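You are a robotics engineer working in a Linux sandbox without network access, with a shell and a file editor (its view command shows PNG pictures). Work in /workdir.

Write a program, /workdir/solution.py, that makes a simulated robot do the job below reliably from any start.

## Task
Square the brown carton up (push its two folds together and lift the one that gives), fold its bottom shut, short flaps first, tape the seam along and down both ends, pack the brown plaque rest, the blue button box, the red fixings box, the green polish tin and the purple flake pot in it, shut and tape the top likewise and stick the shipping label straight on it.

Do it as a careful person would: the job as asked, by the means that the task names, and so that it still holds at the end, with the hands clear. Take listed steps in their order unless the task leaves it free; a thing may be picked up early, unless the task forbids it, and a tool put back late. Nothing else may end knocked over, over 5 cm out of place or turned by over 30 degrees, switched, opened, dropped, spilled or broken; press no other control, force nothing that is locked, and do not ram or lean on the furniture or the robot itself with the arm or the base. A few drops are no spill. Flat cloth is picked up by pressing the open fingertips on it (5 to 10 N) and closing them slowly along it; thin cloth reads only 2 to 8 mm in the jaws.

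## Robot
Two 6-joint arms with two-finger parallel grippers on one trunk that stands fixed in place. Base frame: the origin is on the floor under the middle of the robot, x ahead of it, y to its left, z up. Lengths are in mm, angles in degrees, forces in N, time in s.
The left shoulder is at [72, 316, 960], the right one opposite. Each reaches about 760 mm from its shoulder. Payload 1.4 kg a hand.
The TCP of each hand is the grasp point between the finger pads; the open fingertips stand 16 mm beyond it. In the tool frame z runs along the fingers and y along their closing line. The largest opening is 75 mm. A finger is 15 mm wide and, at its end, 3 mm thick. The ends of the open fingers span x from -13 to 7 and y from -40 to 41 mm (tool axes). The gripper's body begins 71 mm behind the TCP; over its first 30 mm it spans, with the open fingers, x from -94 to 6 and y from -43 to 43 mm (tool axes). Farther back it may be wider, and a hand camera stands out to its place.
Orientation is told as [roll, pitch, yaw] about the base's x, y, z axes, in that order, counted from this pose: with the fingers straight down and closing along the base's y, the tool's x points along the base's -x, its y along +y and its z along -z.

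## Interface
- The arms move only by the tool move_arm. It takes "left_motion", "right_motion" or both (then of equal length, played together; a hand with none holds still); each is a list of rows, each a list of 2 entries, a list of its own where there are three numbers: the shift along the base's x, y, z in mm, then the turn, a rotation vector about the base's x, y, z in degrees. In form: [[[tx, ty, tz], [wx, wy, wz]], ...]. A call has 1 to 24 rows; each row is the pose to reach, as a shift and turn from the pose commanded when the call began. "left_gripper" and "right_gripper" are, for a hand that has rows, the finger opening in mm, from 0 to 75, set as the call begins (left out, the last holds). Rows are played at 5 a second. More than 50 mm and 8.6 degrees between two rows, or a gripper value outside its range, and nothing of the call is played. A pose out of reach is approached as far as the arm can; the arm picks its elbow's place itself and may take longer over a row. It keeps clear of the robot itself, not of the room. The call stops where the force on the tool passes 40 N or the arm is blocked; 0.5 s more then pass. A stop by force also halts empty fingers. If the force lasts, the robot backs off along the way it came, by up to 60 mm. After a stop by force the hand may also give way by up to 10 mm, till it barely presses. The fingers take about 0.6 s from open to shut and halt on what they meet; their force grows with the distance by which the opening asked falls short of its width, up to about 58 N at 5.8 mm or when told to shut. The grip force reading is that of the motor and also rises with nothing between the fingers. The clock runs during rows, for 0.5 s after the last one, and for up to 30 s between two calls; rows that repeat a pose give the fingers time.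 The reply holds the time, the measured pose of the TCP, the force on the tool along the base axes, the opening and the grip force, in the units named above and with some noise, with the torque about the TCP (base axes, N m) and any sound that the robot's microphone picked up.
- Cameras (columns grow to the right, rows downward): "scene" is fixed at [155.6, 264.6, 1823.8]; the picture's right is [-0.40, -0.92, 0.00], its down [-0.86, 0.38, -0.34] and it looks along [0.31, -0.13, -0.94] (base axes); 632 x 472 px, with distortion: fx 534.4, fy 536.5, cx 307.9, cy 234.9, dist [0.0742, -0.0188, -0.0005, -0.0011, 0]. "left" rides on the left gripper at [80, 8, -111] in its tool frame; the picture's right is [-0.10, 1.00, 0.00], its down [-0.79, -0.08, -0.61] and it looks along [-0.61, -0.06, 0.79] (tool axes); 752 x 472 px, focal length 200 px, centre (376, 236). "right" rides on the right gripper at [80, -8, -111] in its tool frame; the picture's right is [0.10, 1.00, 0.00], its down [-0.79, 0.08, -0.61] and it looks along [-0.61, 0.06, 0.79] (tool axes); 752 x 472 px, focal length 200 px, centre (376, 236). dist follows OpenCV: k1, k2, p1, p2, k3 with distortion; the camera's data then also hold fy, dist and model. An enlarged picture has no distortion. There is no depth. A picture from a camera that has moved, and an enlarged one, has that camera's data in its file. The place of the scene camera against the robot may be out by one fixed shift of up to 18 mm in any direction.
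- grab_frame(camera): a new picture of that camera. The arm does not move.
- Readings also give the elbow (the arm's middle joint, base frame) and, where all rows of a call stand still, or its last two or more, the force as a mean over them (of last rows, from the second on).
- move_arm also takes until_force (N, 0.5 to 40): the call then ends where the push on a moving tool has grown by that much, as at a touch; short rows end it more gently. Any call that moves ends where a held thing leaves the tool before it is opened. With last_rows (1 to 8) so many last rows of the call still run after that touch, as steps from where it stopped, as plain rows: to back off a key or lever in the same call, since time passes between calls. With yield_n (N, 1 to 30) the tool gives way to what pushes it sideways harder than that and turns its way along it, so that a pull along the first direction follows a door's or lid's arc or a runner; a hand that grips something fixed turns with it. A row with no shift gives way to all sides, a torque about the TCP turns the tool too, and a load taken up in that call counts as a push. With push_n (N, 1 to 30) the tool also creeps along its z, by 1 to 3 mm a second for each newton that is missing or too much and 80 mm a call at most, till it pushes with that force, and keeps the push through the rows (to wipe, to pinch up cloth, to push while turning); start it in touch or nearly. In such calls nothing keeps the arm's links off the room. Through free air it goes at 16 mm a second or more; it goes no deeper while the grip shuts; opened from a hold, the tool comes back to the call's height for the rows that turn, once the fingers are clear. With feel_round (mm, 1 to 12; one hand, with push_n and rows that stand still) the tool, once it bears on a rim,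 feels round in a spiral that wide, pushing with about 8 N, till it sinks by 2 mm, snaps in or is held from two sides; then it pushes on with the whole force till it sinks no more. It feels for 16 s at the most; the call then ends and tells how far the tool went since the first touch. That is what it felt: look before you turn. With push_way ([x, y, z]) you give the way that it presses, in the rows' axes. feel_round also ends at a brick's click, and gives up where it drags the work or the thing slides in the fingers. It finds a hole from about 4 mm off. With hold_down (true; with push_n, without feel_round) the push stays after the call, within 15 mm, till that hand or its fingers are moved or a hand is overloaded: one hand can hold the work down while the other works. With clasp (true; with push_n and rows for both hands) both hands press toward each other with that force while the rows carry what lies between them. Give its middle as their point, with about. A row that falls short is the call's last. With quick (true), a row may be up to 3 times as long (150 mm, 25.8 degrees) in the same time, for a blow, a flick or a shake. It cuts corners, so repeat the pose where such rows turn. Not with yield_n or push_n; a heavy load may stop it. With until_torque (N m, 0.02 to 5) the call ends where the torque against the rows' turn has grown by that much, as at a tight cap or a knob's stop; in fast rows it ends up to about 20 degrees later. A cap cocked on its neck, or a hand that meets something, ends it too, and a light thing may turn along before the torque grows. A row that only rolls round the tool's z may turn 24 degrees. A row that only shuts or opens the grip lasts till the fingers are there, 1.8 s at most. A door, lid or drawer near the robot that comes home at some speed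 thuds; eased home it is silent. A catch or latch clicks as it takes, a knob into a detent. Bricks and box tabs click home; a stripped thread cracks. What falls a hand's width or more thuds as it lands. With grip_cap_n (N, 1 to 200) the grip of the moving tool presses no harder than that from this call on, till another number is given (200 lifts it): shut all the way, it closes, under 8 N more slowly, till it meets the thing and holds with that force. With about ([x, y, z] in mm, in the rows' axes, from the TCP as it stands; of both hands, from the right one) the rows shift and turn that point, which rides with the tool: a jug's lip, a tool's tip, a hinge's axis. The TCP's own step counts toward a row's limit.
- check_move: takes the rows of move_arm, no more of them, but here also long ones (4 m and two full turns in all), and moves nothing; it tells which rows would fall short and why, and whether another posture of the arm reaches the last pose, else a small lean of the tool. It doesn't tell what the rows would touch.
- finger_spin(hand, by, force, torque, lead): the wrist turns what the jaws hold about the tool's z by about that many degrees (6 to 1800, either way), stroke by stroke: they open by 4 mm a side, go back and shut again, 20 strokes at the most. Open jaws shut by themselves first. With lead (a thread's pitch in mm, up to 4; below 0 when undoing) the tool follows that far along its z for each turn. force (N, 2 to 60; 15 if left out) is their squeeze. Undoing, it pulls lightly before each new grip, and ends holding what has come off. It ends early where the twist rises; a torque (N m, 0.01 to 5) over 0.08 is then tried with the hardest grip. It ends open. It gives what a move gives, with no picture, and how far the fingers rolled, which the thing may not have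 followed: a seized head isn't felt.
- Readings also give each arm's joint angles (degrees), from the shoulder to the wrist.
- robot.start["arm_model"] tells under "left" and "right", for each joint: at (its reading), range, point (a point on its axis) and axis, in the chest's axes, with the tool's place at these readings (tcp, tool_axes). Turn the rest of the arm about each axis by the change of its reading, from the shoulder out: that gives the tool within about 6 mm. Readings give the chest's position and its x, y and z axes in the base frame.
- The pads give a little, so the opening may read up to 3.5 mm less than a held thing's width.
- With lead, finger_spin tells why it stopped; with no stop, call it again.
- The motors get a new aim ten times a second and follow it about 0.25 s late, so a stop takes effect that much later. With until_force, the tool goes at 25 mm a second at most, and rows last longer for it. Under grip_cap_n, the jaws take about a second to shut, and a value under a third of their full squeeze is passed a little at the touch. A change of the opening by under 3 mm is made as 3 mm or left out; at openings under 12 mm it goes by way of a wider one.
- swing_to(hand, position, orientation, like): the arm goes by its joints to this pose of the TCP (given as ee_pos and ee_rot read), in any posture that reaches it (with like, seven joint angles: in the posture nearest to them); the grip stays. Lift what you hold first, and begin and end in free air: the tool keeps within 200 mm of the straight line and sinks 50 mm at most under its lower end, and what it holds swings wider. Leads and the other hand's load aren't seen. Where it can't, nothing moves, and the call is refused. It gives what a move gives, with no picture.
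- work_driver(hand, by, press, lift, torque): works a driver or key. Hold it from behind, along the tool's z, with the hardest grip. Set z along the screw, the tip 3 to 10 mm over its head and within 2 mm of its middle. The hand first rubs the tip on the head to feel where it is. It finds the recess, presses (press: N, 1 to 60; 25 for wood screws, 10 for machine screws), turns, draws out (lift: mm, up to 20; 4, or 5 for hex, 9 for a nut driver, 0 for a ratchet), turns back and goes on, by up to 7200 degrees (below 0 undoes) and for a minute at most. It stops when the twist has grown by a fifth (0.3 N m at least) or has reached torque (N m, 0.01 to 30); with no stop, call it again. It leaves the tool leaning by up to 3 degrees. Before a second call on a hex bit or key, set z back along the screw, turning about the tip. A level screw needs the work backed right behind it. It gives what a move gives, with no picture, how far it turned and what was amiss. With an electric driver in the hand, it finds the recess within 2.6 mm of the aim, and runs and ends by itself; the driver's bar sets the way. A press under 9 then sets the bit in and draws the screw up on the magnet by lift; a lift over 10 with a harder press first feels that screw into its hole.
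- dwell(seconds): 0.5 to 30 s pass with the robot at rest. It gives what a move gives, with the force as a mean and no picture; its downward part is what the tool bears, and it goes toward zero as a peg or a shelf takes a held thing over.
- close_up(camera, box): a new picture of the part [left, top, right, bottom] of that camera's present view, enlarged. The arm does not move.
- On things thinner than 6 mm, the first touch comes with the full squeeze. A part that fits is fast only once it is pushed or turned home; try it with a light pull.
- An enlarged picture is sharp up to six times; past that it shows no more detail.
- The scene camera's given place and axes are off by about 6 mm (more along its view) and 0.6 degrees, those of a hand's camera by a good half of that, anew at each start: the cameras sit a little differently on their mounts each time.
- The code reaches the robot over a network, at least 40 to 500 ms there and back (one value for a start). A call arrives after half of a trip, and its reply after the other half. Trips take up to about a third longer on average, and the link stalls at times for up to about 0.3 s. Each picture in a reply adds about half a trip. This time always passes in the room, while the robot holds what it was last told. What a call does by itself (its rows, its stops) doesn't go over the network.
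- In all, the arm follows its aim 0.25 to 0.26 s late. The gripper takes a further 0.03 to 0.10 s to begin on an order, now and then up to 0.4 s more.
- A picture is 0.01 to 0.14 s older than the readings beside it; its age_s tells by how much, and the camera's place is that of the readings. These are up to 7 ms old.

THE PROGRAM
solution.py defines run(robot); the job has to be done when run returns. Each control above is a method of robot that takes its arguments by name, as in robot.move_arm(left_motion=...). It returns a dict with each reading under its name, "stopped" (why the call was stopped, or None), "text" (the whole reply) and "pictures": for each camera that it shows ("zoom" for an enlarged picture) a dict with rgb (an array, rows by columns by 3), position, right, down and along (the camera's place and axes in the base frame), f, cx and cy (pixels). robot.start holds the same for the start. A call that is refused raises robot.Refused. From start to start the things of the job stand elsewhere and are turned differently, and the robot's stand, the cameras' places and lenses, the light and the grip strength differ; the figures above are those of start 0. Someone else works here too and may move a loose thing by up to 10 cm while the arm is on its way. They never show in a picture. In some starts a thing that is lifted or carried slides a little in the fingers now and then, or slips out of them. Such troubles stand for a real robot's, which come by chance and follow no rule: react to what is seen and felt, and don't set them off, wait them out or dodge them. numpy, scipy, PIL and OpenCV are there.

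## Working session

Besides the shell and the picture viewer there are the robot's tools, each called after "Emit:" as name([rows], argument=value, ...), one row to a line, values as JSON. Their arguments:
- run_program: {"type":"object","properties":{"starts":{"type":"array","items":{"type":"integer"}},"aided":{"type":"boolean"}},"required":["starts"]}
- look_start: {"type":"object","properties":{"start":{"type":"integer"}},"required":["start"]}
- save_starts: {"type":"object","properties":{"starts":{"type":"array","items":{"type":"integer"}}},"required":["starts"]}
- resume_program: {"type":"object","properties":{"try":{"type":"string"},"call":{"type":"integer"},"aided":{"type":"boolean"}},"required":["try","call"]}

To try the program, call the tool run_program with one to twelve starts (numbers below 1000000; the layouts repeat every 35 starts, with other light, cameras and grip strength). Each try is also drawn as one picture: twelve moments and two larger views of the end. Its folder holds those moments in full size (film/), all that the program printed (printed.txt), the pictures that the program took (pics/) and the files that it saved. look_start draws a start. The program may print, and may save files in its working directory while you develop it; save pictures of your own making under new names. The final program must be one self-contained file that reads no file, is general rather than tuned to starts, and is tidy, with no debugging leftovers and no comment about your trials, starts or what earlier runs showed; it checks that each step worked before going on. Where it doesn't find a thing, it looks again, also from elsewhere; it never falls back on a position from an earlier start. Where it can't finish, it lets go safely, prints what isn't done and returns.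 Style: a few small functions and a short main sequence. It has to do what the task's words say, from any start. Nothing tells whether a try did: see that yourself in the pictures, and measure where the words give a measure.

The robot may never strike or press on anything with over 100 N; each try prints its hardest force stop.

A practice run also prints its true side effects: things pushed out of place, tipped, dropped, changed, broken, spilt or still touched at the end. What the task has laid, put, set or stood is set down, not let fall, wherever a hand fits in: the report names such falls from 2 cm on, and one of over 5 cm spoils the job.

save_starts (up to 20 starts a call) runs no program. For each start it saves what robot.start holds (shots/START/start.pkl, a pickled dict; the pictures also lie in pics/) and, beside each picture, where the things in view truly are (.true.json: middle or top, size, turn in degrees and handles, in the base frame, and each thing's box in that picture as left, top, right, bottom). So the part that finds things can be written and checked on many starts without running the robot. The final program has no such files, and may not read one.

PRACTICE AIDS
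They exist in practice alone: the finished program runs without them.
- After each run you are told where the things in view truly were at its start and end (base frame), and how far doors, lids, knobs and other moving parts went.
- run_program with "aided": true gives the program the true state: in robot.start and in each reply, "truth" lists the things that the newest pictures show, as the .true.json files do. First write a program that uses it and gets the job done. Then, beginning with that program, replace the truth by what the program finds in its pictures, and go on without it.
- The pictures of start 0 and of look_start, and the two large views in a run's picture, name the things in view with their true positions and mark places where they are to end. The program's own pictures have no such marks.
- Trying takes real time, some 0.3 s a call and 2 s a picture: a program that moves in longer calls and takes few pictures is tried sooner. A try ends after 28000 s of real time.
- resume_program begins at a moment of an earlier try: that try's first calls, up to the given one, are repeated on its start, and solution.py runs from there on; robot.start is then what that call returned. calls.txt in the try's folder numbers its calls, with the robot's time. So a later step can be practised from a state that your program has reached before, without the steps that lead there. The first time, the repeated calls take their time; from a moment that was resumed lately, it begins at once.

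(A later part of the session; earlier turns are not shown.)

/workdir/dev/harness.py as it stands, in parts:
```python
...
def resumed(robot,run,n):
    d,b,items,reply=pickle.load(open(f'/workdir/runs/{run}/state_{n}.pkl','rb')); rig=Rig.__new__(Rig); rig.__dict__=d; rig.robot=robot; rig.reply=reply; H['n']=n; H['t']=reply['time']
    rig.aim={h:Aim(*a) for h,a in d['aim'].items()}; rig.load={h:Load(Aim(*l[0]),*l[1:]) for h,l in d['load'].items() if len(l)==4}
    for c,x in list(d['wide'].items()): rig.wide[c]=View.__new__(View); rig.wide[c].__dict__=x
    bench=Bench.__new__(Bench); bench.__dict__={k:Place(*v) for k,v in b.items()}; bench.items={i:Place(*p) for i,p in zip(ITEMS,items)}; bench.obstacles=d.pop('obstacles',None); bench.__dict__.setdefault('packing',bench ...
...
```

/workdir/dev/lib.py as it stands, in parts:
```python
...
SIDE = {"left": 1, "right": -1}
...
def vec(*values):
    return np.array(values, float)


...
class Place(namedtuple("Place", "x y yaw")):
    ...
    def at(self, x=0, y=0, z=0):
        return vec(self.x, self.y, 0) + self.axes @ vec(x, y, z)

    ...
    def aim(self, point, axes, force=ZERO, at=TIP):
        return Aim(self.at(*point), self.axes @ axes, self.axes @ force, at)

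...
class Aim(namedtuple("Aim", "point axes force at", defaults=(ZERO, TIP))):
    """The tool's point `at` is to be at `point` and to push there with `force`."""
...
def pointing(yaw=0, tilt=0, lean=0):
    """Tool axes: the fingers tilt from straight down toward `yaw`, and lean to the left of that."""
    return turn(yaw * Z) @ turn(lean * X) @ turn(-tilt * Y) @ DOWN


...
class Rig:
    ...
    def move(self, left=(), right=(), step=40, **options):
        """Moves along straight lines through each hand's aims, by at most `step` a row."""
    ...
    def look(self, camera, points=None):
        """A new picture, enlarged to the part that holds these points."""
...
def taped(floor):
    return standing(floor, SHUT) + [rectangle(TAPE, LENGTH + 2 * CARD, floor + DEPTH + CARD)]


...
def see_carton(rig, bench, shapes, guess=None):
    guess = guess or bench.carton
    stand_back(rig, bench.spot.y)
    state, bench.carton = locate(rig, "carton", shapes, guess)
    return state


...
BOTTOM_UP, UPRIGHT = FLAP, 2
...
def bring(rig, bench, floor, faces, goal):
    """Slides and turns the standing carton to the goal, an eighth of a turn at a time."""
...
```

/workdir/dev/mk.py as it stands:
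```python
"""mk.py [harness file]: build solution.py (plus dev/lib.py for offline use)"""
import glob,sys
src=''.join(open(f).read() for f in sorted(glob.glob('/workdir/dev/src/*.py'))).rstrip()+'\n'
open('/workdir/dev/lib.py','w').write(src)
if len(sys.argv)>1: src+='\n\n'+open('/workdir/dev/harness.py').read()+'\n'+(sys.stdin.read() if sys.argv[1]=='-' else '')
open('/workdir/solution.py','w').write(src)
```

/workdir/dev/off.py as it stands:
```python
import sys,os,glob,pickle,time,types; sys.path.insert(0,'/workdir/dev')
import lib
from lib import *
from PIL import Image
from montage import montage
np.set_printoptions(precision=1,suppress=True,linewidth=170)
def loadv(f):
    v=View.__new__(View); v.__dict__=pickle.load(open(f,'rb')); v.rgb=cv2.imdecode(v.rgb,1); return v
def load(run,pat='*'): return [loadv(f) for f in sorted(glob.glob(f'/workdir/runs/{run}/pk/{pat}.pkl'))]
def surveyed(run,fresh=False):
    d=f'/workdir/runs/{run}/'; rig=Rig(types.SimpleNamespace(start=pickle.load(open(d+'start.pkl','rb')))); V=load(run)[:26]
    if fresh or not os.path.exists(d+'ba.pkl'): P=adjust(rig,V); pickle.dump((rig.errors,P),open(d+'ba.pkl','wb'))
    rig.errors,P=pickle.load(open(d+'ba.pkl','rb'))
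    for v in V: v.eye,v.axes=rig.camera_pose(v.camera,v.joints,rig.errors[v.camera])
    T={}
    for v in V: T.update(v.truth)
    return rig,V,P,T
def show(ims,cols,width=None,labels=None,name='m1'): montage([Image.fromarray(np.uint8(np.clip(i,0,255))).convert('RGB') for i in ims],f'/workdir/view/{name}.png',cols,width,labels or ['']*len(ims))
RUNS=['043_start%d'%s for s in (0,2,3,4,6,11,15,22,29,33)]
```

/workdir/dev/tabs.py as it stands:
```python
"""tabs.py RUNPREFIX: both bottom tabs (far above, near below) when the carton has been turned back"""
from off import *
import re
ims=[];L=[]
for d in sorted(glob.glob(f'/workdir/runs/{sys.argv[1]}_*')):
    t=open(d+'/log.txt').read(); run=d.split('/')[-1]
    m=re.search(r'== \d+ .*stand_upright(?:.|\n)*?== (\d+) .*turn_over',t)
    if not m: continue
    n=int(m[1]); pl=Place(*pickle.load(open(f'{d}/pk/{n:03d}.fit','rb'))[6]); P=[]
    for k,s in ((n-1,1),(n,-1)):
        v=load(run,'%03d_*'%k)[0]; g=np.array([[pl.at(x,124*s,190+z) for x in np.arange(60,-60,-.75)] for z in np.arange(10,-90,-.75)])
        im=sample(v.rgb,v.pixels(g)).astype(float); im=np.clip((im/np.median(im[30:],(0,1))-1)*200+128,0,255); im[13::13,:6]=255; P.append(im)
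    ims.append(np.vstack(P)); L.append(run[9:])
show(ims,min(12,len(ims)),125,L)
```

```bash
cd /workdir; cat dev/src/3_vision*.py; cat dev/src/2_calib*.py
```

```text
# ---------------------------------------------------------------- shapes: lists of (corners, colour)

def rectangle(length, width, z, x=0, y=0, colour=None):
    return vec(x, y, z) + vec((1, 1, 0), (-1, 1, 0), (-1, -1, 0), (1, -1, 0)) * (length / 2, width / 2, 0), colour


def disc(length, width, z, x=0, y=0, colour=None):
    return vec(*[(x + length / 2 * cos(a), y + width / 2 * sin(a), z) for a in range(0, 360, 15)]), colour


def line(*ends):
    return vec(*ends), None


def rim(faces, place):
    """Points along the outline of a shape's first face."""
    corners = faces[0][0] @ place.axes.T + place.at()
    return np.concatenate(np.linspace(corners, np.roll(corners, 1, 0), 200 // len(corners)))


LENGTH, WIDTH, DEPTH, FLAP, CARD, TAPE = 240, 170, 101, 85, 3.5, 48
BOARD, GUN_HEIGHT, LABEL_HEIGHT = 15, 44, 90
OPEN, SHUT = (0, 0), (90, 90)
WHITE, DARK, RED, ORANGE = (238, 234, 230), (75, 72, 72), (215, 60, 45), (205, 120, 45)

FLAT_CARTON = [rectangle(271, 410, 11), line((50, 35, 13), (135, 35, 13)), line((-50, 35, 13), (-135, 35, 13))]
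TABLE_EDGE = [line(-550 * Y, 550 * Y)]
PACKING_BOARD, ORDER_BOARD = [rectangle(340, 280, BOARD, colour=DARK)], [rectangle(200, 320, BOARD)]
GUN = [disc(108, 108, 68, 39, 10, ORANGE), disc(108, 108, 20, 39, 10), disc(74, 74, 71, 39, 10, RED),
       disc(24, 24, 69, 142, -47), rectangle(121, 21, 58, -92.5, -18, RED), rectangle(121, 21, 30, -92.5, -18)]


class Item(namedtuple("Item", "name outline length width height top side slots", defaults=((),))):
    """A thing to be packed, with the colours of its top and its sides and the widths of slots along its top."""

    @property
    def twist(self):
        return 90 * (self.outline is rectangle)

    def shape(self, floor=BOARD):
        faces = [(self.width, self.height, self.top), (self.width, 0, self.side)] + [(slot, self.height, None) for slot in self.slots]
        return [self.outline(self.length, width, floor + z, colour=colour) for width, z, colour in faces]


ITEMS = [Item("brown plaque rest", rectangle, 130, 42, 24, (125, 85, 60), (90, 55, 40), (11,)),
         Item("blue button box", rectangle, 100, 56, 28, (75, 98, 140), (45, 62, 95)),
         Item("red fixings box", rectangle, 62, 42, 30, (240, 108, 92), (165, 45, 35)),
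         Item("green polish tin", disc, 52, 52, 22, (70, 170, 105), None),
         Item("purple flake pot", disc, 43, 43, 38, WHITE, (85, 60, 115))]


def label_shape(height):
    return [rectangle(114, 76, height, colour=WHITE)]


def standing(floor, upper=OPEN, shear=90):
    """The carton with its length along y and its walls from `floor` up; `upper` holds the short and long flaps' folds."""
    short, long = (WIDTH + CARD) / 2 * vec(sin(shear), -cos(shear), 0), (LENGTH + CARD) / 2 * Y
    ring = vec(short + long, long - short, -short - long, short - long) + (floor + DEPTH) * Z
    faces = []
    for a, b, fold, drop in zip(ring, np.roll(ring, -1, 0), upper * 2, (3, 0) * 2):
        flap, hinge = FLAP * (np.cross(Z, unit(b - a)) * sin(fold) + Z * cos(fold)), -drop * Z * (fold != 0)
        cut = CARD * unit(np.cross(flap, b - a))
        faces += [(vec(a, b, b + way, a + way) + start, None)
                  for start, way in ((0, -a[2] * Z), (hinge, flap), (hinge + flap - cut / 2, cut))]
    return faces


def taped(floor):
    return standing(floor, SHUT) + [rectangle(TAPE, LENGTH + 2 * CARD, floor + DEPTH + CARD)]


def lying(faces, middle, shear=90):
    """The standing carton, tipped toward the robot; the height `middle` comes to x = 0."""
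    return [((corners - middle * Z) @ turn(90 * Y) + (WIDTH / 2 * sin(shear) + CARD) * Z - WIDTH / 2 * cos(shear) * Y, None)
            for corners, _ in faces]


# ---------------------------------------------------------------- finding things

def overhead(views, height, middle=(480, 0), reach=(400, 720), size=2):
    """The median of all views, redrawn from straight above for things of this height."""
    rows, columns = (np.arange(-r, r + size, size) for r in reach)
    grid = np.stack(np.broadcast_arrays(middle[0] - rows[:, None], middle[1] - columns, height), -1)
    layers, count = [], 0
    for view in views:
        pixels = view.pixels(grid)
        shown = view.shows(pixels)[..., None]
        layers.append(np.where(shown, sample(view.rgb, pixels), 255))
        count = count + shown
    rgb = np.take_along_axis(np.sort(layers, axis=0), count[None] // 2, axis=0)[0]
    return View("overhead", dict(rgb=rgb, position=(*middle, height + 1e5), right=-Y, down=-X, along=-Z,
                                 f=1e5 / size, cx=len(columns) / 2, cy=len(rows) / 2))


def hue(rgb):
    total = np.sum(rgb, -1, keepdims=True, dtype=np.float32) + 30
    return np.concatenate([np.float32(rgb) / total, .15 * np.log(total)], -1)


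def unhidden(points, eye, faces):
    seen, rays = np.ones(len(points), bool), unit(eye - points)
    for corners, _ in faces:
        if len(corners) > 2:
            sides = unit(np.roll(corners, -1, 0) - corners)
            normal = unit(np.cross(sides[0], sides[1]))
            reach = (corners[0] - points) @ normal / (rays @ normal + 1e-9)
            inset = np.cross(sides, (points + rays * reach[:, None])[:, None] - corners) @ normal
            seen &= (reach < 2) | (inset.min(1) < 2)
    return seen


def evidence(view, faces, place, grain):
    """What the view should show of a shape near this place: points, weights, tangents or None, map to read them in."""
    eye = (view.eye - place.at()) @ place.axes
    scale = view.focal[0] / np.linalg.norm(eye - faces[0][0].mean(0))
    blur = .6 * grain * scale
    sides = {tuple(np.round(a + b, 2)): (a, b - a) for corners, _ in faces for a, b in zip(corners, np.roll(corners, -1, 0))}.values()
    spacing = sum(np.linalg.norm(side) for _, side in sides) / (150 if grain > 4 else 500)
    points, tangents = np.swapaxes([(a + side * (i + .5) / n, unit(side)) for a, side in sides
                                    for n in [1 + int(np.linalg.norm(side) / spacing)] for i in range(n)], 0, 1)
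    seen = unhidden(points, eye, faces)
    # Edges that coincide in the picture count once.
    spots = view.pixels(points[seen] @ place.axes.T + place.at()) / (scale * spacing)
    lengths = spacing / np.exp(-distances(spots, spots) ** 2).sum(1).clip(1)
    yield points[seen], lengths, tangents[seen], blurred(view.edges, blur) * max(1, blur / 1.5)
    for corners, colour in faces:
        if colour:
            ring = np.r_[corners, (corners + np.roll(corners, 1, 0)) / 2] if len(corners) == 4 else corners[::2]
            points = np.concatenate([ring + share * (ring.mean(0) - ring) for share in (.15, .3, .6)])
            alike = np.exp(-((hue(view.rgb) - hue(colour)) ** 2).sum(2) / .09 ** 2)
            yield points[unhidden(points, eye, faces)], 1, None, blurred(alike, blur)


# `score` tells how well edges and colours match, `support` is the length of edges found less that of edges missed.
Fit = namedtuple("Fit", "place score support")
LEAST_SCORE = .38


def search(views, faces, guess, reach, twist, grain):
    """The best of the places on a grid round the guess."""
    radius = max(np.hypot(*corners[:, :2].T).max() for corners, _ in faces)
    xs, ys, yaws = (np.linspace(-r, r, 1 + 2 * int(np.ceil(r / step)))
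                    for r, step in ((reach, grain), (reach, grain), (twist, np.degrees(1.3 * grain / radius))))
    shifts = np.stack(np.meshgrid(xs, ys, 0), -1).reshape(-1, 1, 3) + guess.at()
    totals, counts, support = np.zeros((2, len(yaws), len(shifts))), np.ones((2, len(yaws), len(shifts))), np.zeros(len(yaws))
    for view in views:
        for points, weights, tangents, chart in evidence(view, faces, guess, grain):
            for i, yaw in enumerate(yaws if len(points) else []):
                frame = turn((guess.yaw + yaw) * Z).T
                pixels = view.pixels(points @ frame + shifts)
                values, shown = sample(chart, pixels), view.shows(pixels) * np.float32(weights)
                if tangents is not None:
                    u, v = unit(view.pixels((points + tangents) @ frame + guess.at()) - pixels[len(shifts) // 2] + 1e-6).T
                    values = values[..., 0] * (v * v - u * u) - values[..., 1] * 2 * u * v
                    support[i] += ((values.clip(0, 1) * shown).max(0) - shown.max(0) / 2).sum()
                totals[int(tangents is None), i] += (values * shown).sum(1)
                counts[int(tangents is None), i] += shown.sum(1)
    edges, colours = totals / counts.max((1, 2), keepdims=True)
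    scores = edges * (np.sqrt(colours) if any(colour for _, colour in faces) else 1)
    i, k = np.unravel_index(scores.argmax(), scores.shape)
    return Fit(Place(*shifts[k, 0, :2], guess.yaw + yaws[i]), scores[i, k], support[i])


def fit(views, faces, guess, reach, twist):
    """Where the shape lies, within `reach` and `twist` of the guess."""
    radius = max(np.hypot(*corners[:, :2].T).max() for corners, _ in faces)
    for grain in (7, 2.3, .7):
        best = search(views, faces, guess, reach, twist, grain)
        guess, reach, twist = best.place, grain * max(1.3, 280 / max(radius, 60)), min(twist, np.degrees(1.7 * grain / radius))
    return best


def best_fit(views, shapes, guess, reach, twist):
    return max(((state, fit(views, faces, guess, reach, twist)) for state, faces in shapes.items()), key=lambda f: f[1].support)


def corners_of(shapes, place):
    return np.concatenate([corners for faces in shapes.values() for corners, _ in faces]) @ place.axes.T + place.at()


def glimpse(rig, shapes, guess, cameras, reach, twist, clutter=None):
    """Given a thing's possible shapes by state: the state that new pictures show best, and its fit."""
    region = np.concatenate([corners_of(shapes, guess) + .7 * reach * way for way in (X, -X, Y, -Y)])
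    views = [rig.look(camera, region) for camera in cameras]
    if clutter is not None:
        for view in views:
            view.blank(clutter)
    return best_fit(views, shapes, guess, reach, twist)


def locate(rig, name, shapes, guess, cameras=CAMERAS, reach=115, twist=15, clutter=None):
    """Looks for a thing near the guess, then more widely and from elsewhere. Gives its state and place."""
    for shift in (ZERO, vec(-30, 0, 50), vec(70, 0, 20)):
        if shift.any():
            rig.move(**{hand: rig.shifted(hand, shift) for hand in SIDE if hand in cameras}, rest=1)
            reach, twist = reach + 60, max(twist, min(2.5 * twist, 90))
        state, (place, score, _) = glimpse(rig, shapes, guess, cameras, reach, twist, clutter)
        if score > LEAST_SCORE:
            return state, place
    raise Failed(f"the {name} is not to be seen")


def home_in(rig, hand, opening, name, shape_at, viewpoint, place, **options):
    """Looks at a thing from the viewpoint that goes with its place, till two looks agree."""
    for _ in range(5):
        rig.move(**{hand: [viewpoint(place)]}, grip=opening, rest=2)
        guess, place = place, locate(rig, name, {"at rest": shape_at(place)}, place, [hand], **options)[1]
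        if place.near(guess, 9, 6):
            return place
    raise Stopped(f"the looks at the {name} do not agree")


def still_there(rig, hand, shape, place):
    """A last look, just before the fingers go round a thing."""
    found = glimpse(rig, {"at rest": shape}, place, [hand], 25, 4)[1]
    return found.score > .4 * LEAST_SCORE and abs((found.place.at() - place.at()) @ rig.aim[hand].axes[:, 1]) < 12
# ---------------------------------------------------------------- self-calibration

SURVEY = [(-25, 35, 70, 65, 55, 5), (-15, -15, 135, 25, 75, -90), (15, 15, 100, 60, 75, -95),
          (35, 15, 110, 55, 130, -105), (30, -15, 135, 10, 120, -100), (35, -10, 75, 60, 105, -95),
          (5, 20, 75, 75, 70, 35), (15, 35, 70, 70, 105, 80), (5, 25, 100, 55, 40, 95), (0, 15, 130, -25, 40, 100)]
ARM_ERRORS = [2, .3, .3, 3, 3, 3] + [3] * 3 + [.3] * 3
SCENE_ERRORS = [15] * 3 + [1] * 3
FEATURE_PLANES = [(vec(800, 650, 17), -X, 1300, 620), (vec(870, 400, 310), -unit(vec(.53, 0, 1)), 900, 420)]


def features(view, corner, down, width, height):
    """SIFT features of the view as redrawn on a plane: place on it, descriptor, and ray in the camera."""
    pixels = view.pixels(corner - np.arange(width)[None, :, None] * Y + np.arange(height)[:, None, None] * down)
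    grey = sample(cv2.cvtColor(view.rgb, cv2.COLOR_RGB2GRAY), pixels)
    a, b = np.gradient(pixels[::4, ::4], 4, axis=(0, 1))
    sharp = abs(a[..., 0] * b[..., 1] - a[..., 1] * b[..., 0]) > .2 * np.sqrt((a * a + b * b).sum(-1))
    mask = cv2.erode(np.uint8(sharp & view.shows(pixels[::4, ::4])), np.ones((5, 5)))
    sift = cv2.SIFT_create(contrastThreshold=.015, edgeThreshold=8)
    found = sift.detect(grey, cv2.resize(mask, (width, height)))
    keys = {(round(k.pt[0]), round(k.pt[1])): k for k in found if 2.5 < k.size < 16}.values()
    if len(keys) < 3:
        return None
    for key in keys:
        key.angle = 0
    keys, descriptors = sift.compute(grey, list(keys))
    spots = np.array([key.pt for key in keys]) - .25
    return spots, descriptors, unit((corner - spots[:, :1] * Y + spots[:, 1:] * down - view.eye) @ view.axes)


def distances(a, b):
    return np.sqrt(np.maximum((a * a).sum(1)[:, None] + (b * b).sum(1) - 2 * a @ b.T, 0))


def matches(a, b):
    """Pairs of features that look alike and whose neighbours moved alike."""
    unlike = np.where(distances(a[0], b[0]) < 110, distances(a[1], b[1]), 1e4)
    partner, ranked = unlike.argmin(1), np.sort(unlike, axis=1)
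    mutual = unlike.argmin(0)[partner] == np.arange(len(partner))
    own = np.flatnonzero(mutual & (ranked[:, 0] < np.minimum(.6 * ranked[:, 1], 200)))
    shift, apart = a[0][own] - b[0][partner[own]], distances(a[0][own], a[0][own])
    own = own[((distances(shift, shift) < 1.5 + .08 * apart) & (apart < 90)).sum(1) >= 3]
    return np.column_stack([own, partner[own]])


def sightings(views):
    """For features seen three times or more: index of the view, index of the feature, ray."""
    seen_in, rays, pairs = [], [], [np.zeros((0, 2), int)]
    for plane in FEATURE_PLANES:
        earlier = []
        for i, view in enumerate(views):
            found = features(view, *plane)
            if found:
                pairs += [matches(found, other) + (len(rays), first) for first, other in earlier]
                earlier.append((len(rays), found))
                rays += list(found[2])
                seen_in += [i] * len(found[2])
    pairs = np.concatenate(pairs)
    if len(pairs) < 100:
        raise Failed("the cameras show too little to calibrate the arms")
    feature = connected_components(coo_matrix((np.ones(len(pairs)), pairs.T), (len(rays),) * 2), directed=False)[1]
    keep = np.bincount(feature)[feature] >= 3
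    return np.array(seen_in)[keep], np.unique(feature[keep], return_inverse=True)[1], np.array(rays)[keep]


def sums(index, values):
    total = np.zeros((index.max() + 1,) + values.shape[1:])
    np.add.at(total, index, values)
    return total


def across(directions):
    return np.eye(3) - directions[:, :, None] * directions[:, None, :]


def triangulate(feature, eyes, rays, weight, tolerance):
    """Points nearest to their rays, with a robust weight for each ray."""
    for _ in range(3):
        pull = across(rays) * weight[:, None, None]
        points = np.linalg.solve(sums(feature, pull) + 1e-9 * np.eye(3), sums(feature, pull @ eyes[..., None]))[..., 0]
        reach = np.maximum(np.linalg.norm(points[feature] - eyes, axis=1), 100)
        miss = 1000 * np.linalg.norm(unit(points[feature] - eyes) - rays, axis=1)
        weight = (1000 / reach / (1 + (miss / tolerance) ** 2)) ** 2
    return points, weight, reach, miss


def adjust(rig, views):
    """Bundle adjustment of joint offsets and camera mounts. Gives the well-seen feature points."""
    seen_in, feature, rays = sightings(views)
    spread = vec(*ARM_ERRORS * 2, *SCENE_ERRORS, *[.1] * 6 * len(views))
    columns = {"left": np.arange(12), "right": np.arange(12, 24), "scene": np.arange(24, 30)}
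    state, weight = np.zeros(len(spread)), np.ones(len(rays))
    for tolerance in (40, 20, 10, 10, 5, 5, 3, 3, 3, 2, 2, 2):
        poses, slopes = [], np.zeros((len(views), 6, len(state)))
        for i, view in enumerate(views):
            shared, own = columns[view.camera], np.arange(6) + 30 + 6 * i
            errors = state[shared]
            errors[:6] += state[own] * (view.camera in SIDE)
            poses.append(rig.camera_pose(view.camera, view.joints, errors))
            for column, nudge in zip(shared, np.eye(len(shared)) / 100):
                eye, frame = rig.camera_pose(view.camera, view.joints, errors + nudge)
                slopes[i, :, column] = 100 * np.r_[eye - poses[i][0], np.radians(turn_of(frame @ poses[i][1].T))]
            slopes[i][:, own] = slopes[i][:, shared[:6]] * (view.camera in SIDE)
        eyes, frames = (np.array(part)[seen_in] for part in zip(*poses))
        directions = (frames @ rays[..., None])[..., 0]
        points, weight, reach, miss = triangulate(feature, eyes, directions, weight, tolerance)
        towards = unit(points[feature] - eyes)
        by_point, root = across(towards), np.sqrt(weight)[:, None, None]
        by_pose = np.concatenate([-by_point, np.cross(np.eye(3), directions[:, None]) * reach[:, None, None]], 2)
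        system = root * np.concatenate([by_pose @ slopes[seen_in], ((towards - directions) * reach[:, None])[..., None]], 2)
        stiffness = sums(feature, by_point * root ** 2) + 1e-9 * np.eye(3)
        system -= root * by_point @ np.linalg.solve(stiffness, sums(feature, root * by_point @ system))[feature]
        system = system.reshape(-1, len(state) + 1)
        normal = system.T @ system
        state -= np.linalg.solve(normal[:-1, :-1] + np.diag(spread ** -2), normal[:-1, -1] + state / spread ** 2)
    if np.median(miss) > 5:
        raise Failed("the pictures do not agree with the arms' readings")
    rig.errors = {camera: state[index] for camera, index in columns.items()}
    return points[np.linalg.inv(stiffness)[:, 2, 2] < 1]


def survey(rig):
    """Pictures of the table from many postures of both arms."""
    views = []
    for q in SURVEY:
        rig.swing(grip=0, rest=2, **{hand: rig.posture(hand, vec(*q)) for hand in SIDE})
        views += [rig.look(hand) for hand in SIDE]
    stand_back(rig)
    views += [rig.look(camera) for camera in ("left", "right", "scene")]
    return views + [rig.look("scene", np.array([(x, y + side, 0) for x in (300, 750) for side in (-200, 200)]))
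                    for y in (-380, 0, 380)]


def watching(hand, y=0):
    return Aim(vec(330, y + 270 * SIDE[hand], 370), pointing(-52 * SIDE[hand], 43))


def stand_back(rig, y=0):
    rig.swing(rest=1, **{hand: watching(hand, y) for hand in SIDE})
```

```bash
cd /workdir; cat dev/sh.py | head -30; cat dev/harness.py; python - <<E
import json
t=json.load(open('/workdir/shots/16/pics/000_scene.true.json')) if __import__('os').path.exists('/workdir/shots/16/pics/000_scene.true.json') else None
print(t if t is None else [x for x in (t if isinstance(t,list) else t.get('things',t)) if 'label' in str(x)])
E
cat runs/079_start51/printed.txt | tail
```

```text
from off import *
# usage: sh.py [run|-] cols width [first last | pattern]
run=sys.argv[1]
if run=='-': run=os.path.basename(sorted(glob.glob('/workdir/runs/*'))[-1])
a=sys.argv[4:]
if a and a[0].isdigit(): V=[v for v in load(run,'*'+(a[2] if a[2:] else '')) if int(a[0])<=v.n<=int(a[1])]
else: V=[v for p in a or ['*'] for v in load(run,p)]
show([v.rgb for v in V],int(sys.argv[2]),int(sys.argv[3]) or None,['%d'%v.n for v in V])
import sys,os,pickle,time,traceback,copy
np.set_printoptions(precision=1,suppress=True,linewidth=170)
sys.stdout=open('log.txt','w',buffering=1)
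H=dict(n=0,truth={},fresh={},t0=time.time(),seen={})
_call=Rig.call; _look=Rig.look; _best=best_fit; _glimpse=glimpse
def call(s,c,**k):
    H['n']+=1; r=_call(s,c,**k); H['t']=s.reply.get('time',0)
    notes=[l[:170] for l in r.get('text','').split('\n') if not l.startswith(('left_','right_','time','chest')) and 'joints allow' not in l and 'stops so far' not in l] if c not in('grab_frame','close_up') else []
    if notes: print('  NOTE',H['n'],notes)
    if c in('move_arm','dwell'): print('    .',H['n'],'t%.0f'%H['t'],[f.name+':%d'%f.lineno for f in traceback.extract_stack() if f.name not in('call','play','move','both','swing','grip','wait','roll','take')][-1],*['%s %s e%s F%s w%.0f'%(h[0],s.where(h,s.aim[h].at).round().astype(int),(s.where(h,s.aim[h].at)-s.aim[h].point).round().astype(int),np.round(s.reply[h+'_wrist_force']).astype(int),s.width(h)) for h in SIDE if h+'_motion' in k])
    if r.get('truth') and c in('grab_frame','close_up'): H['fresh']={x['name'].replace('brown carton ','').replace('brown carton','carton'):x for x in r['truth']}; H['truth'].update(H['fresh']); H['seen'].update(H['fresh'])
    if c=='move_arm' and H.get('film'): snap(s)
    if c=='move_arm' and H.get('gun') and 'right' in s.load: print('  GUN',s.look('right').n)
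    return r
def cart(T):
    out=''
    for a,b in (('left wall','right wall'),('carton','back wall')):
        if a in T and b in T: out=' true %s'%((vec(*T[a]['centre'])+T[b]['centre'])/2).astype(int)
    if 'carton' in T: out+=' yaw %d tilt %d'%(T['carton']['yaw'],T['carton']['tilt'])
    return out+' '+' '.join('%s%d'%(''.join(w[0] for w in n.split()[:2]),x['now']) for n,x in sorted(T.items()) if 'now' in x and n not in('left wall','back wall') and (abs(x['now'])>=1 or 'wall' in n))
def snap(rig,cam=None,at=None,r=None):
    f=H.get('film') or (0,(430,0,80),260,'scene',()); c=vec(*(at if at is not None else f[1])); r=r or f[2]
    v=rig.look(cam or f[3],c+r*vec(X,-X,Y,-Y)*(.75,1,0)); T=v.truth
    print('   snap',v.n,cart(T),*['| %s %s y%d t%d'%(n[:10],vec(*x['centre']).astype(int),x.get('yaw',0),x.get('tilt',0)) for n,x in T.items() if any(w in n for w in f[4]) and 'centre' in x]); return v
def film(n,at=(430,0,80),r=260,cam='scene',names=()):
    global MOST_ROWS
    MOST_ROWS=n or 24; H['film']=n and (n,at,r,cam,names)
def look(s,cam,points=None):
    v=_look(s,cam,points); v.n=H['n']; v.truth=H['fresh']; os.makedirs('pk',exist_ok=True)
    d=dict(v.__dict__); d['rgb']=cv2.imencode('.png',d['rgb'])[1]; pickle.dump(d,open('pk/%03d_%s.pkl'%(H['n'],cam),'wb')); return v
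def glimpse(rig,*a,**k):
    L=sys._getframe(1).f_locals; H['name']=H.get('force') or L.get('name','label'); H['seen']={}; return _glimpse(rig,*a,**k)
def best_fit(views,shapes,guess,reach,twist):
    t=time.process_time(); R=_best(views,shapes,guess,reach,twist); r=(R[0],*R[1]); T=H['seen']; out=''
    pickle.dump(([v.n for v in views],shapes,tuple(guess),reach,twist,r[0],tuple(r[1]),r[2],H['name']),open('pk/%03d.fit'%H['n'],'wb'))
    if H['name']=='carton' and T: out=cart(T)
    else: out=''.join(' true %s yaw %s tilt %s'%(x.get('centre'),x.get('yaw'),x.get('tilt')) for n,x in T.items() if H['name'] in n and 'feeder' not in n)
    print('SEE',H['n'],'t%.0f'%H['t'],H['name'],r[0],vec(*r[1]),'off',vec(*r[1])-guess,'s%.2f cpu%.0f'%(r[2],time.process_time()-t)+out); return R
Rig.call=call; Rig.look=look
def keep(rig,bench,label):
    H['rb']=rig,bench
    d={k:v for k,v in rig.__dict__.items() if k not in('robot','reply','wide')}; d['aim']={h:tuple(a) for h,a in rig.aim.items()}; d['wide']={c:v.__dict__ for c,v in rig.wide.items()}
    d['load']={h:(tuple(l[0]),)+tuple(l[1:]) for h,l in rig.load.items()}; d['obstacles']=getattr(bench,'obstacles',None); b={k:tuple(v) for k,v in bench.__dict__.items() if isinstance(v,Place)}
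    pickle.dump((d,b,[tuple(p) for p in bench.items.values()],{k:v for k,v in rig.reply.items() if k!='pictures'}),open('state_%d.pkl'%H['n'],'wb')); print('==',H['n'],'t%.0f'%H['t'],'real %.0f'%(time.time()-H['t0']),label)
def resumed(robot,run,n):
    d,b,items,reply=pickle.load(open(f'/workdir/runs/{run}/state_{n}.pkl','rb')); rig=Rig.__new__(Rig); rig.__dict__=d; rig.robot=robot; rig.reply=reply; H['n']=n; H['t']=reply['time']
    rig.aim={h:Aim(*a) for h,a in d['aim'].items()}; rig.load={h:Load(Aim(*l[0]),*l[1:]) for h,l in d['load'].items() if len(l)==4}
    for c,x in list(d['wide'].items()): rig.wide[c]=View.__new__(View); rig.wide[c].__dict__=x
    bench=Bench.__new__(Bench); bench.__dict__={k:Place(*v) for k,v in b.items()}; bench.items={i:Place(*p) for i,p in zip(ITEMS,items)}; bench.obstacles=d.pop('obstacles',None); bench.__dict__.setdefault('packing',bench.spot); H['rb']=rig,bench; return rig,bench
def kept(f):
    def g(rig,bench,*a,**k): keep(rig,bench,f.__name__); return f(rig,bench,*a,**k)
    return g
for _n in 'turn_over bring fold_short_flaps fold_long_flaps take_gun lay_gun_down take_item'.split(): globals()[_n]=kept(globals()[_n])
STEPS=[(a,kept(f)) for a,f in STEPS]
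def rest_of(rig,bench,first,last=99):
    for _,f in STEPS[first:last]: f(rig,bench)
_let_go=let_go
def let_go(rig):
    print('EXC failed',['%s:%d'%(f.name,f.lineno) for f in traceback.extract_tb(sys.exc_info()[2])][-7:])
    if 'rb' in H: keep(*H['rb'],'failed')
    _let_go(rig)
main=run
def run(robot):
    try: main(robot)
    except BaseException as e: print('EXC',repr(e)[:300],['%s:%d'%(f.name,f.lineno) for f in traceback.extract_tb(e.__traceback__)][-7:])
    if 'rb' in H: keep(*H['rb'],'end')

_ho=handle_edges; _it=is_taped; _st=still_there
def handle_edges(rig):
    m=_ho(rig); t=sys._getframe(1).f_locals.get('seated') if sys._getframe(1).f_code.co_name=='sits_firmly' else None
    print('  HANDLE',H['n'],'seat' if t is None else '%.2f'%(cv2.matchTemplate(m,t,cv2.TM_CCORR).max()/(t*t).sum()),H['fresh'].get('red tape gun',{}).get('tilt')); return m
def still_there(rig,hand,*a):
    L=sys._getframe(1).f_locals; H['force']=L['item'].name if 'item' in L else 'tape gun'; r=_st(rig,hand,*a); del H['force']; print('  STILL',H['n'],r); return r
def is_taped(*a): r=_it(*a); print('  TAPED',H['n'],r); return r
def midway(robot,run,state,n):
    rig,bench=resumed(robot,run,state); rig.reply=robot.start; H['n']=n; rig.take_over(); return rig,bench
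[{'name': 'shipping label', 'centre': [344.0, -437.0, 830.0], 'size': [76.0, 114.0, 0.0], 'yaw': -91.0, 'tilt': 0, 'foot_top_z': [829.0, 831.0], 'box': [305, 383, 377, 447]}]
```

View /workdir/runs/079_start51/pics/428_zoom.png

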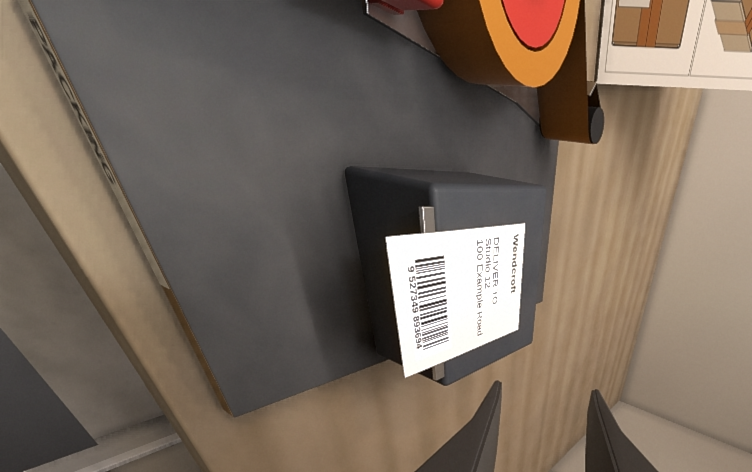

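```bash
cd /workdir; ./T 079; ./L 'HANDLE|TAPED' | awk '{printf "%s ", ($1=="##"? "\n"$2 : $3)}'; echo; ./L 'STILL' | awk '{printf "%s ", ($1=="##"? "\n"$2 : $3)}'; cd dev; python tabs.py 079
```

```text
35 136: - - r r - r - r rS - - - | 168  90 [449.9 -48.4 -78.2] 1.03 
35 364: - - rS r - r - r rS - - - | 396  90 [449.  -45.  -79.4] 1.06 
36 122: - - r r - r - r rS - - - | 154  90 [452.4 -37.3 -82.1] 0.90 
36 319: - - rS r - r - r rS - - - | 351  90 [447.1 -38.  -78.1] 1.09 
38 122: - - r r - r - r rS - - - | 154  90 [445.4 -43.8 -81.8] 0.98 
38 319: - - rS r - r - r rS - - - | 351  90 [448.4 -39.4 -76.4] 0.86 
40 116: - - r r - r - r rS - - - | 148  90 [446.8 -37.2 -78.6] 0.85 
40 320: - - rS r - r - r rS - - - | 352  90 [445.9 -36.1 -77.2] 0.98 
42 136: - - r r - r - r rS - - - | 168  90 [449.9 -41.  -77.5] 1.06 
42 347: - - rS r - r - r rS - - - | 379  90 [447.8 -42.8 -78.5] 1.20 
46 136: - - r r - r - r rS - - - | 168  90 [470.7 -45.  -76.8] 0.96 
46 340: - - rS r - r - r rS - - - | 372  90 [471.1 -42.2 -80.1] 1.03 
47 130: - - r r - r - r rS - - - | 162  90 [444.7 -46.2 -79.6] 0.96 
47 344: - - rS r - r - r rS - - - | 376  90 [449.6 -45.6 -79.3] 1.00 
49 167: - - r r - r - r rS - - - | 199  90 [453.1 -45.  -80.5] 0.78 
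49 374: - - rS r - r - r rS - - - | 406  90 [445.  -46.6 -81.3] 0.96 
51 141: - - r r - r - r rS - - - | 173  90 [433.8 -46.6 -77.7] 1.08 
51 345: - - rS r - r - r rS - - - | 377  90 [434.8 -48.4 -78. ] 1.23 
52 130: - - r r - r - r rS - - - | 162  90 [449.  -42.8 -79. ] 1.12 
52 328: - - rS r - r - r rS - - - | 360  90 [445.3 -42.5 -76.9] 1.17 
53 150: - - r r - r - r rS - - - | 182  90 [450.2 -45.6 -80. ] 0.85 
53 347: - - rS r - r - r rS - - - | 379  90 [444.2 -45.  -77.5] 0.78 
54 129: - - r r - r - r rS - - - | 161  90 [447.2 -53.7 -81.1] 0.64 
54 336: - - rS r - r - r rS - - - | 368  90 [458.5 -48.7 -76.9] 0.67 

079_start35 seat 0.81 0.58 True seat 0.83 0.55 True 
079_start36 seat 0.80 0.56 True seat 0.81 0.52 True 
079_start38 seat 0.82 0.64 True seat 0.85 0.60 True 
079_start40 seat 0.85 0.62 True seat 0.85 0.60 True 
079_start42 seat 0.82 0.64 True seat 0.81 0.60 True 
079_start46 seat 0.78 0.54 True seat 0.74 0.53 True 
079_start47 seat 0.83 0.59 True seat 0.83 0.60 True 
079_start49 seat 0.86 0.63 True seat 0.85 0.66 True 
079_start51 seat 0.81 0.58 True seat 0.81 0.58 True 
079_start52 seat 0.81 0.52 True seat 0.78 0.50 True 
079_start53 seat 0.80 0.56 True seat 0.83 0.54 True 
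079_start54 seat 0.84 0.59 True seat 0.84 0.56 True  

079_start35 True True True True True True True True 
079_start36 True True True True True True True 
079_start38 True True True True False True True True 
079_start40 True True True True True True True 
079_start42 True True True True True True True 
079_start46 True True True True True True True 
079_start47 True True True True True True True True 
079_start49 True True True True True True True 
079_start51 True True True True True True True 
079_start52 True True True True True True True 
079_start53 True True True True True True True 
079_start54 True True True True True True True True  
```

View /workdir/view/m1.png

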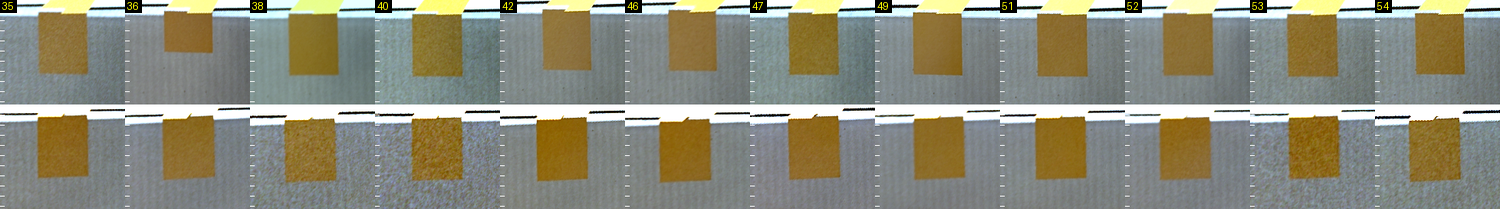

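```bash
cd /workdir/dev; cat tabs.py; cat wall.py; grep -E '==' ../runs/079_start36/log.txt | tail -8; grep -n 'NOTE' ../runs/079_start36/log.txt | cut -c1-200
```

```text
"""tabs.py RUNPREFIX: both bottom tabs (far above, near below) when the carton has been turned back"""
from off import *
import re
ims=[];L=[]
for d in sorted(glob.glob(f'/workdir/runs/{sys.argv[1]}_*')):
    t=open(d+'/log.txt').read(); run=d.split('/')[-1]
    m=re.search(r'== \d+ .*stand_upright(?:.|\n)*?== (\d+) .*turn_over',t)
    if not m: continue
    n=int(m[1]); pl=Place(*pickle.load(open(f'{d}/pk/{n:03d}.fit','rb'))[6]); P=[]
    for k,s in ((n-1,1),(n,-1)):
        v=load(run,'%03d_*'%k)[0]; g=np.array([[pl.at(x,124*s,190+z) for x in np.arange(60,-60,-.75)] for z in np.arange(10,-90,-.75)])
        im=sample(v.rgb,v.pixels(g)).astype(float); im=np.clip((im/np.median(im[30:],(0,1))-1)*200+128,0,255); im[13::13,:6]=255; P.append(im)
    ims.append(np.vstack(P)); L.append(run[9:])
show(ims,min(12,len(ims)),125,L)
"""wall.py RUNPREFIX start:fitN[:floor] ...: near wall and top of the carton redrawn from the right camera"""
from off import *
ims=[];tops=[];L=[]
for a in sys.argv[2:]:
    r,n=a.split(':'); n=int(n); run=sys.argv[1]+'_start'+r
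    v=load(run,'%03d_*'%n)[0]
    ns,shapes,guess,reach,twist,st,pl,sc,name=pickle.load(open(f'/workdir/runs/{run}/pk/{n:03d}.fit','rb'))
    top=list(shapes.values())[0][0][0][0,2]+4
    s=Place(*pl).moved(yaw=90); Yy=np.arange(90,-90,-.75)
    g=np.array([[s.at(x,y,top) for y in Yy] for x in np.arange(130,-124,-1.5)]+[[s.at(-124,y,top+z) for y in Yy] for z in np.arange(0,-100,-.75)])
    im=sample(v.rgb,v.pixels(g)); im[170::13,:6]=255; ims.append(im); L.append(a)
show(ims,min(6,len(ims)),240,L)
== 280 t567 real 835 bring
== 280 t567 real 835 fold_short_flaps
== 288 t602 real 899 bring
== 309 t644 real 947 fold_long_flaps
== 319 t669 real 986 take_gun
== 342 t718 real 1093 lay_gun_down
== 352 t734 real 1115 label
== 379 t786 real 1198 end
99:  NOTE 136 ['heard: rip']
101:  NOTE 137 ['heard: rip']
104:  NOTE 139 ['heard: rip, rip, rip']
107:  NOTE 141 ['heard: rip']
109:  NOTE 142 ['heard: rip, snap']
294:  NOTE 333 ['heard: rip, snap, rip, rip']
296:  NOTE 334 ['heard: rip']
299:  NOTE 336 ['heard: rip, rip, rip']
302:  NOTE 338 ['heard: rip']
304:  NOTE 339 ['heard: rip, snap, rip, snap']
```

```bash
cd /workdir/dev; python mk.py - <<E
def main(robot):
    rig,bench=resumed(robot,'079_start36',379)
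    rig.move(right=[Aim(vec(420,-260,300),pointing(-20,60))],rest=2); rig.look('right')
    rig.look('scene',vec((600,-500,0),(850,-100,0),(850,-500,200),(850,-100,200)))
    see_carton(rig,bench,{0:taped(UPRIGHT)})
    bring(rig,bench,UPRIGHT,taped(UPRIGHT),bench.turning)
    c=bench.carton
    rig.move([c.aim((-60,300,190),pointing(-75,50))],[c.aim((-60,-260,220),pointing(75,40))],rest=2)
    for h in SIDE: rig.look(h,vec(*[c.at(x,124*SIDE[h],z) for x in (-90,90) for z in (0,130)]))
E
```

```text
(no output)
```

Emit:
resume_program(try="079_start36", call=379)

```text
start 36: the program ran to its end; ended at 822 s after 24 calls; force stops 0; side effects: none; picture: runs/080_start36/film.png
truly, at the start (base frame, mm): brown carton middle [513.0, -15.0, 742.0], turned -87.0 degrees; brown plaque rest middle [583.0, 495.0, 767.0], turned -20.0 degrees; brown carton inside top [468.0, -18.0, 828.0], turned -87.0 degrees; blue button box middle [457.0, 286.0, 769.0], turned -20.0 degrees; red fixings box middle [567.0, 336.0, 770.0], turned -20.0 degrees; green polish tin middle [519.0, 439.0, 766.0], turned -20.0 degrees; purple flake pot middle [469.0, 375.0, 774.0], turned -20.0 degrees; shipping label middle [461.0, -527.0, 830.0], turned -91.0 degrees; label feeder middle [487.0, -527.0, 792.0], turned -91.0 degrees; red tape gun middle [507.0, -370.0, 784.0], turned -1.0 degrees; packing board middle [507.0, -455.0, 747.0], turned -91.0 degrees; brown carton back bottom flap middle [429.0, -190.0, 752.0], turned to 0.0 degrees (shut 90.0, open 0.0); order board middle [528.0, 377.0, 747.0], turned -20.0 degrees; brown carton back wall middle [523.0, -185.0, 752.0], turned to 178.0 degrees (shut 90.0, open 0.0)
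truly, at the end (base frame, mm): brown carton middle [520.0, 6.0, 792.0], turned -87.0 degrees; brown plaque rest middle [470.0, 33.0, 759.0], turned -88.0 degrees; brown carton inside top [434.0, 1.0, 748.0], turned -87.0 degrees; blue button box middle [403.0, 59.0, 761.0], turned -89.0 degrees; red fixings box middle [477.0, -73.0, 762.0], turned -88.0 degrees; green polish tin middle [412.0, -80.0, 758.0], turned -126.0 degrees; purple flake pot middle [400.0, -25.0, 765.0], turned -118.0 degrees; shipping label middle [476.0, 4.0, 845.0], turned 2.0 degrees; brown carton right wall middle [440.0, -121.0, 792.0], turned to 89.8 degrees (shut 90.0, open 0.0); brown carton right top flap middle [437.0, -77.0, 839.0], turned to 90.0 degrees (shut 90.0, open 0.0); brown carton left wall middle [427.0, 123.0, 792.0], turned to 89.8 degrees (shut 90.0, open 0.0); red tape gun middle [506.0, -371.0, 784.0], turned -3.0 degrees; brown carton left top flap middle [429.0, 80.0, 839.0], turned to 90.0 degrees (shut 90.0, open 0.0); order board middle [528.0, 377.0, 747.0], turned -20.0 degrees; brown carton back top flap middle [390.0, -1.0, 843.0], turned to 90.1 degrees (shut 90.0, open 0.0); brown carton right bottom flap middle [437.0, -77.0, 745.0], turned to 89.7 degrees (shut 90.0, open 0.0)
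truly, parts that move: brown carton back bottom flap turns from 90 (shut) to 0 (open) degrees: 0 at the start, 0 to 90.3 on the way, 90 at the end; brown carton back wall turns from 90 (shut) to 0 (open) degrees: 178 at the start, 45 to 178 on the way, 90.2 at the end; brown carton back top flap turns from 90 (shut) to 0 (open) degrees: 0 at the start, -3.6 to 90.3 on the way, 90.1 at the end; brown carton front bottom flap turns from 90 (shut) to 0 (open) degrees: 0 at the start, 0 to 90.3 on the way, 90 at the end; brown carton left bottom flap turns from 90 (shut) to 0 (open) degrees: 0 at the start, 0 to 144.9 on the way, 89.7 at the end; brown carton left wall turns from 90 (shut) to 0 (open) degrees: 2 at the start, 2 to 135 on the way, 89.8 at the end; brown carton left top flap turns from 90 (shut) to 0 (open) degrees: 0 at the start, -75.6 to 137.2 on the way, 90 at the end; brown carton front top flap turns from 90 (shut) to 0 (open) degrees: 0 at the start, -1.2 to 90.3 on the way, 90.2 at the end
```

```bash
cd /workdir/dev; ls ../runs/080_start36/pk; python sh.py 080_start36 2 750 '381*' '382*' '402*' '403*'
```

```text
381_right.pkl
382_scene.pkl
384_scene.pkl
385_left.pkl
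386.fit
386_right.pkl
391_scene.pkl
392_left.pkl
393.fit
393_right.pkl
398_scene.pkl
399_left.pkl
400.fit
400_right.pkl
402_left.pkl
403_right.pkl
```

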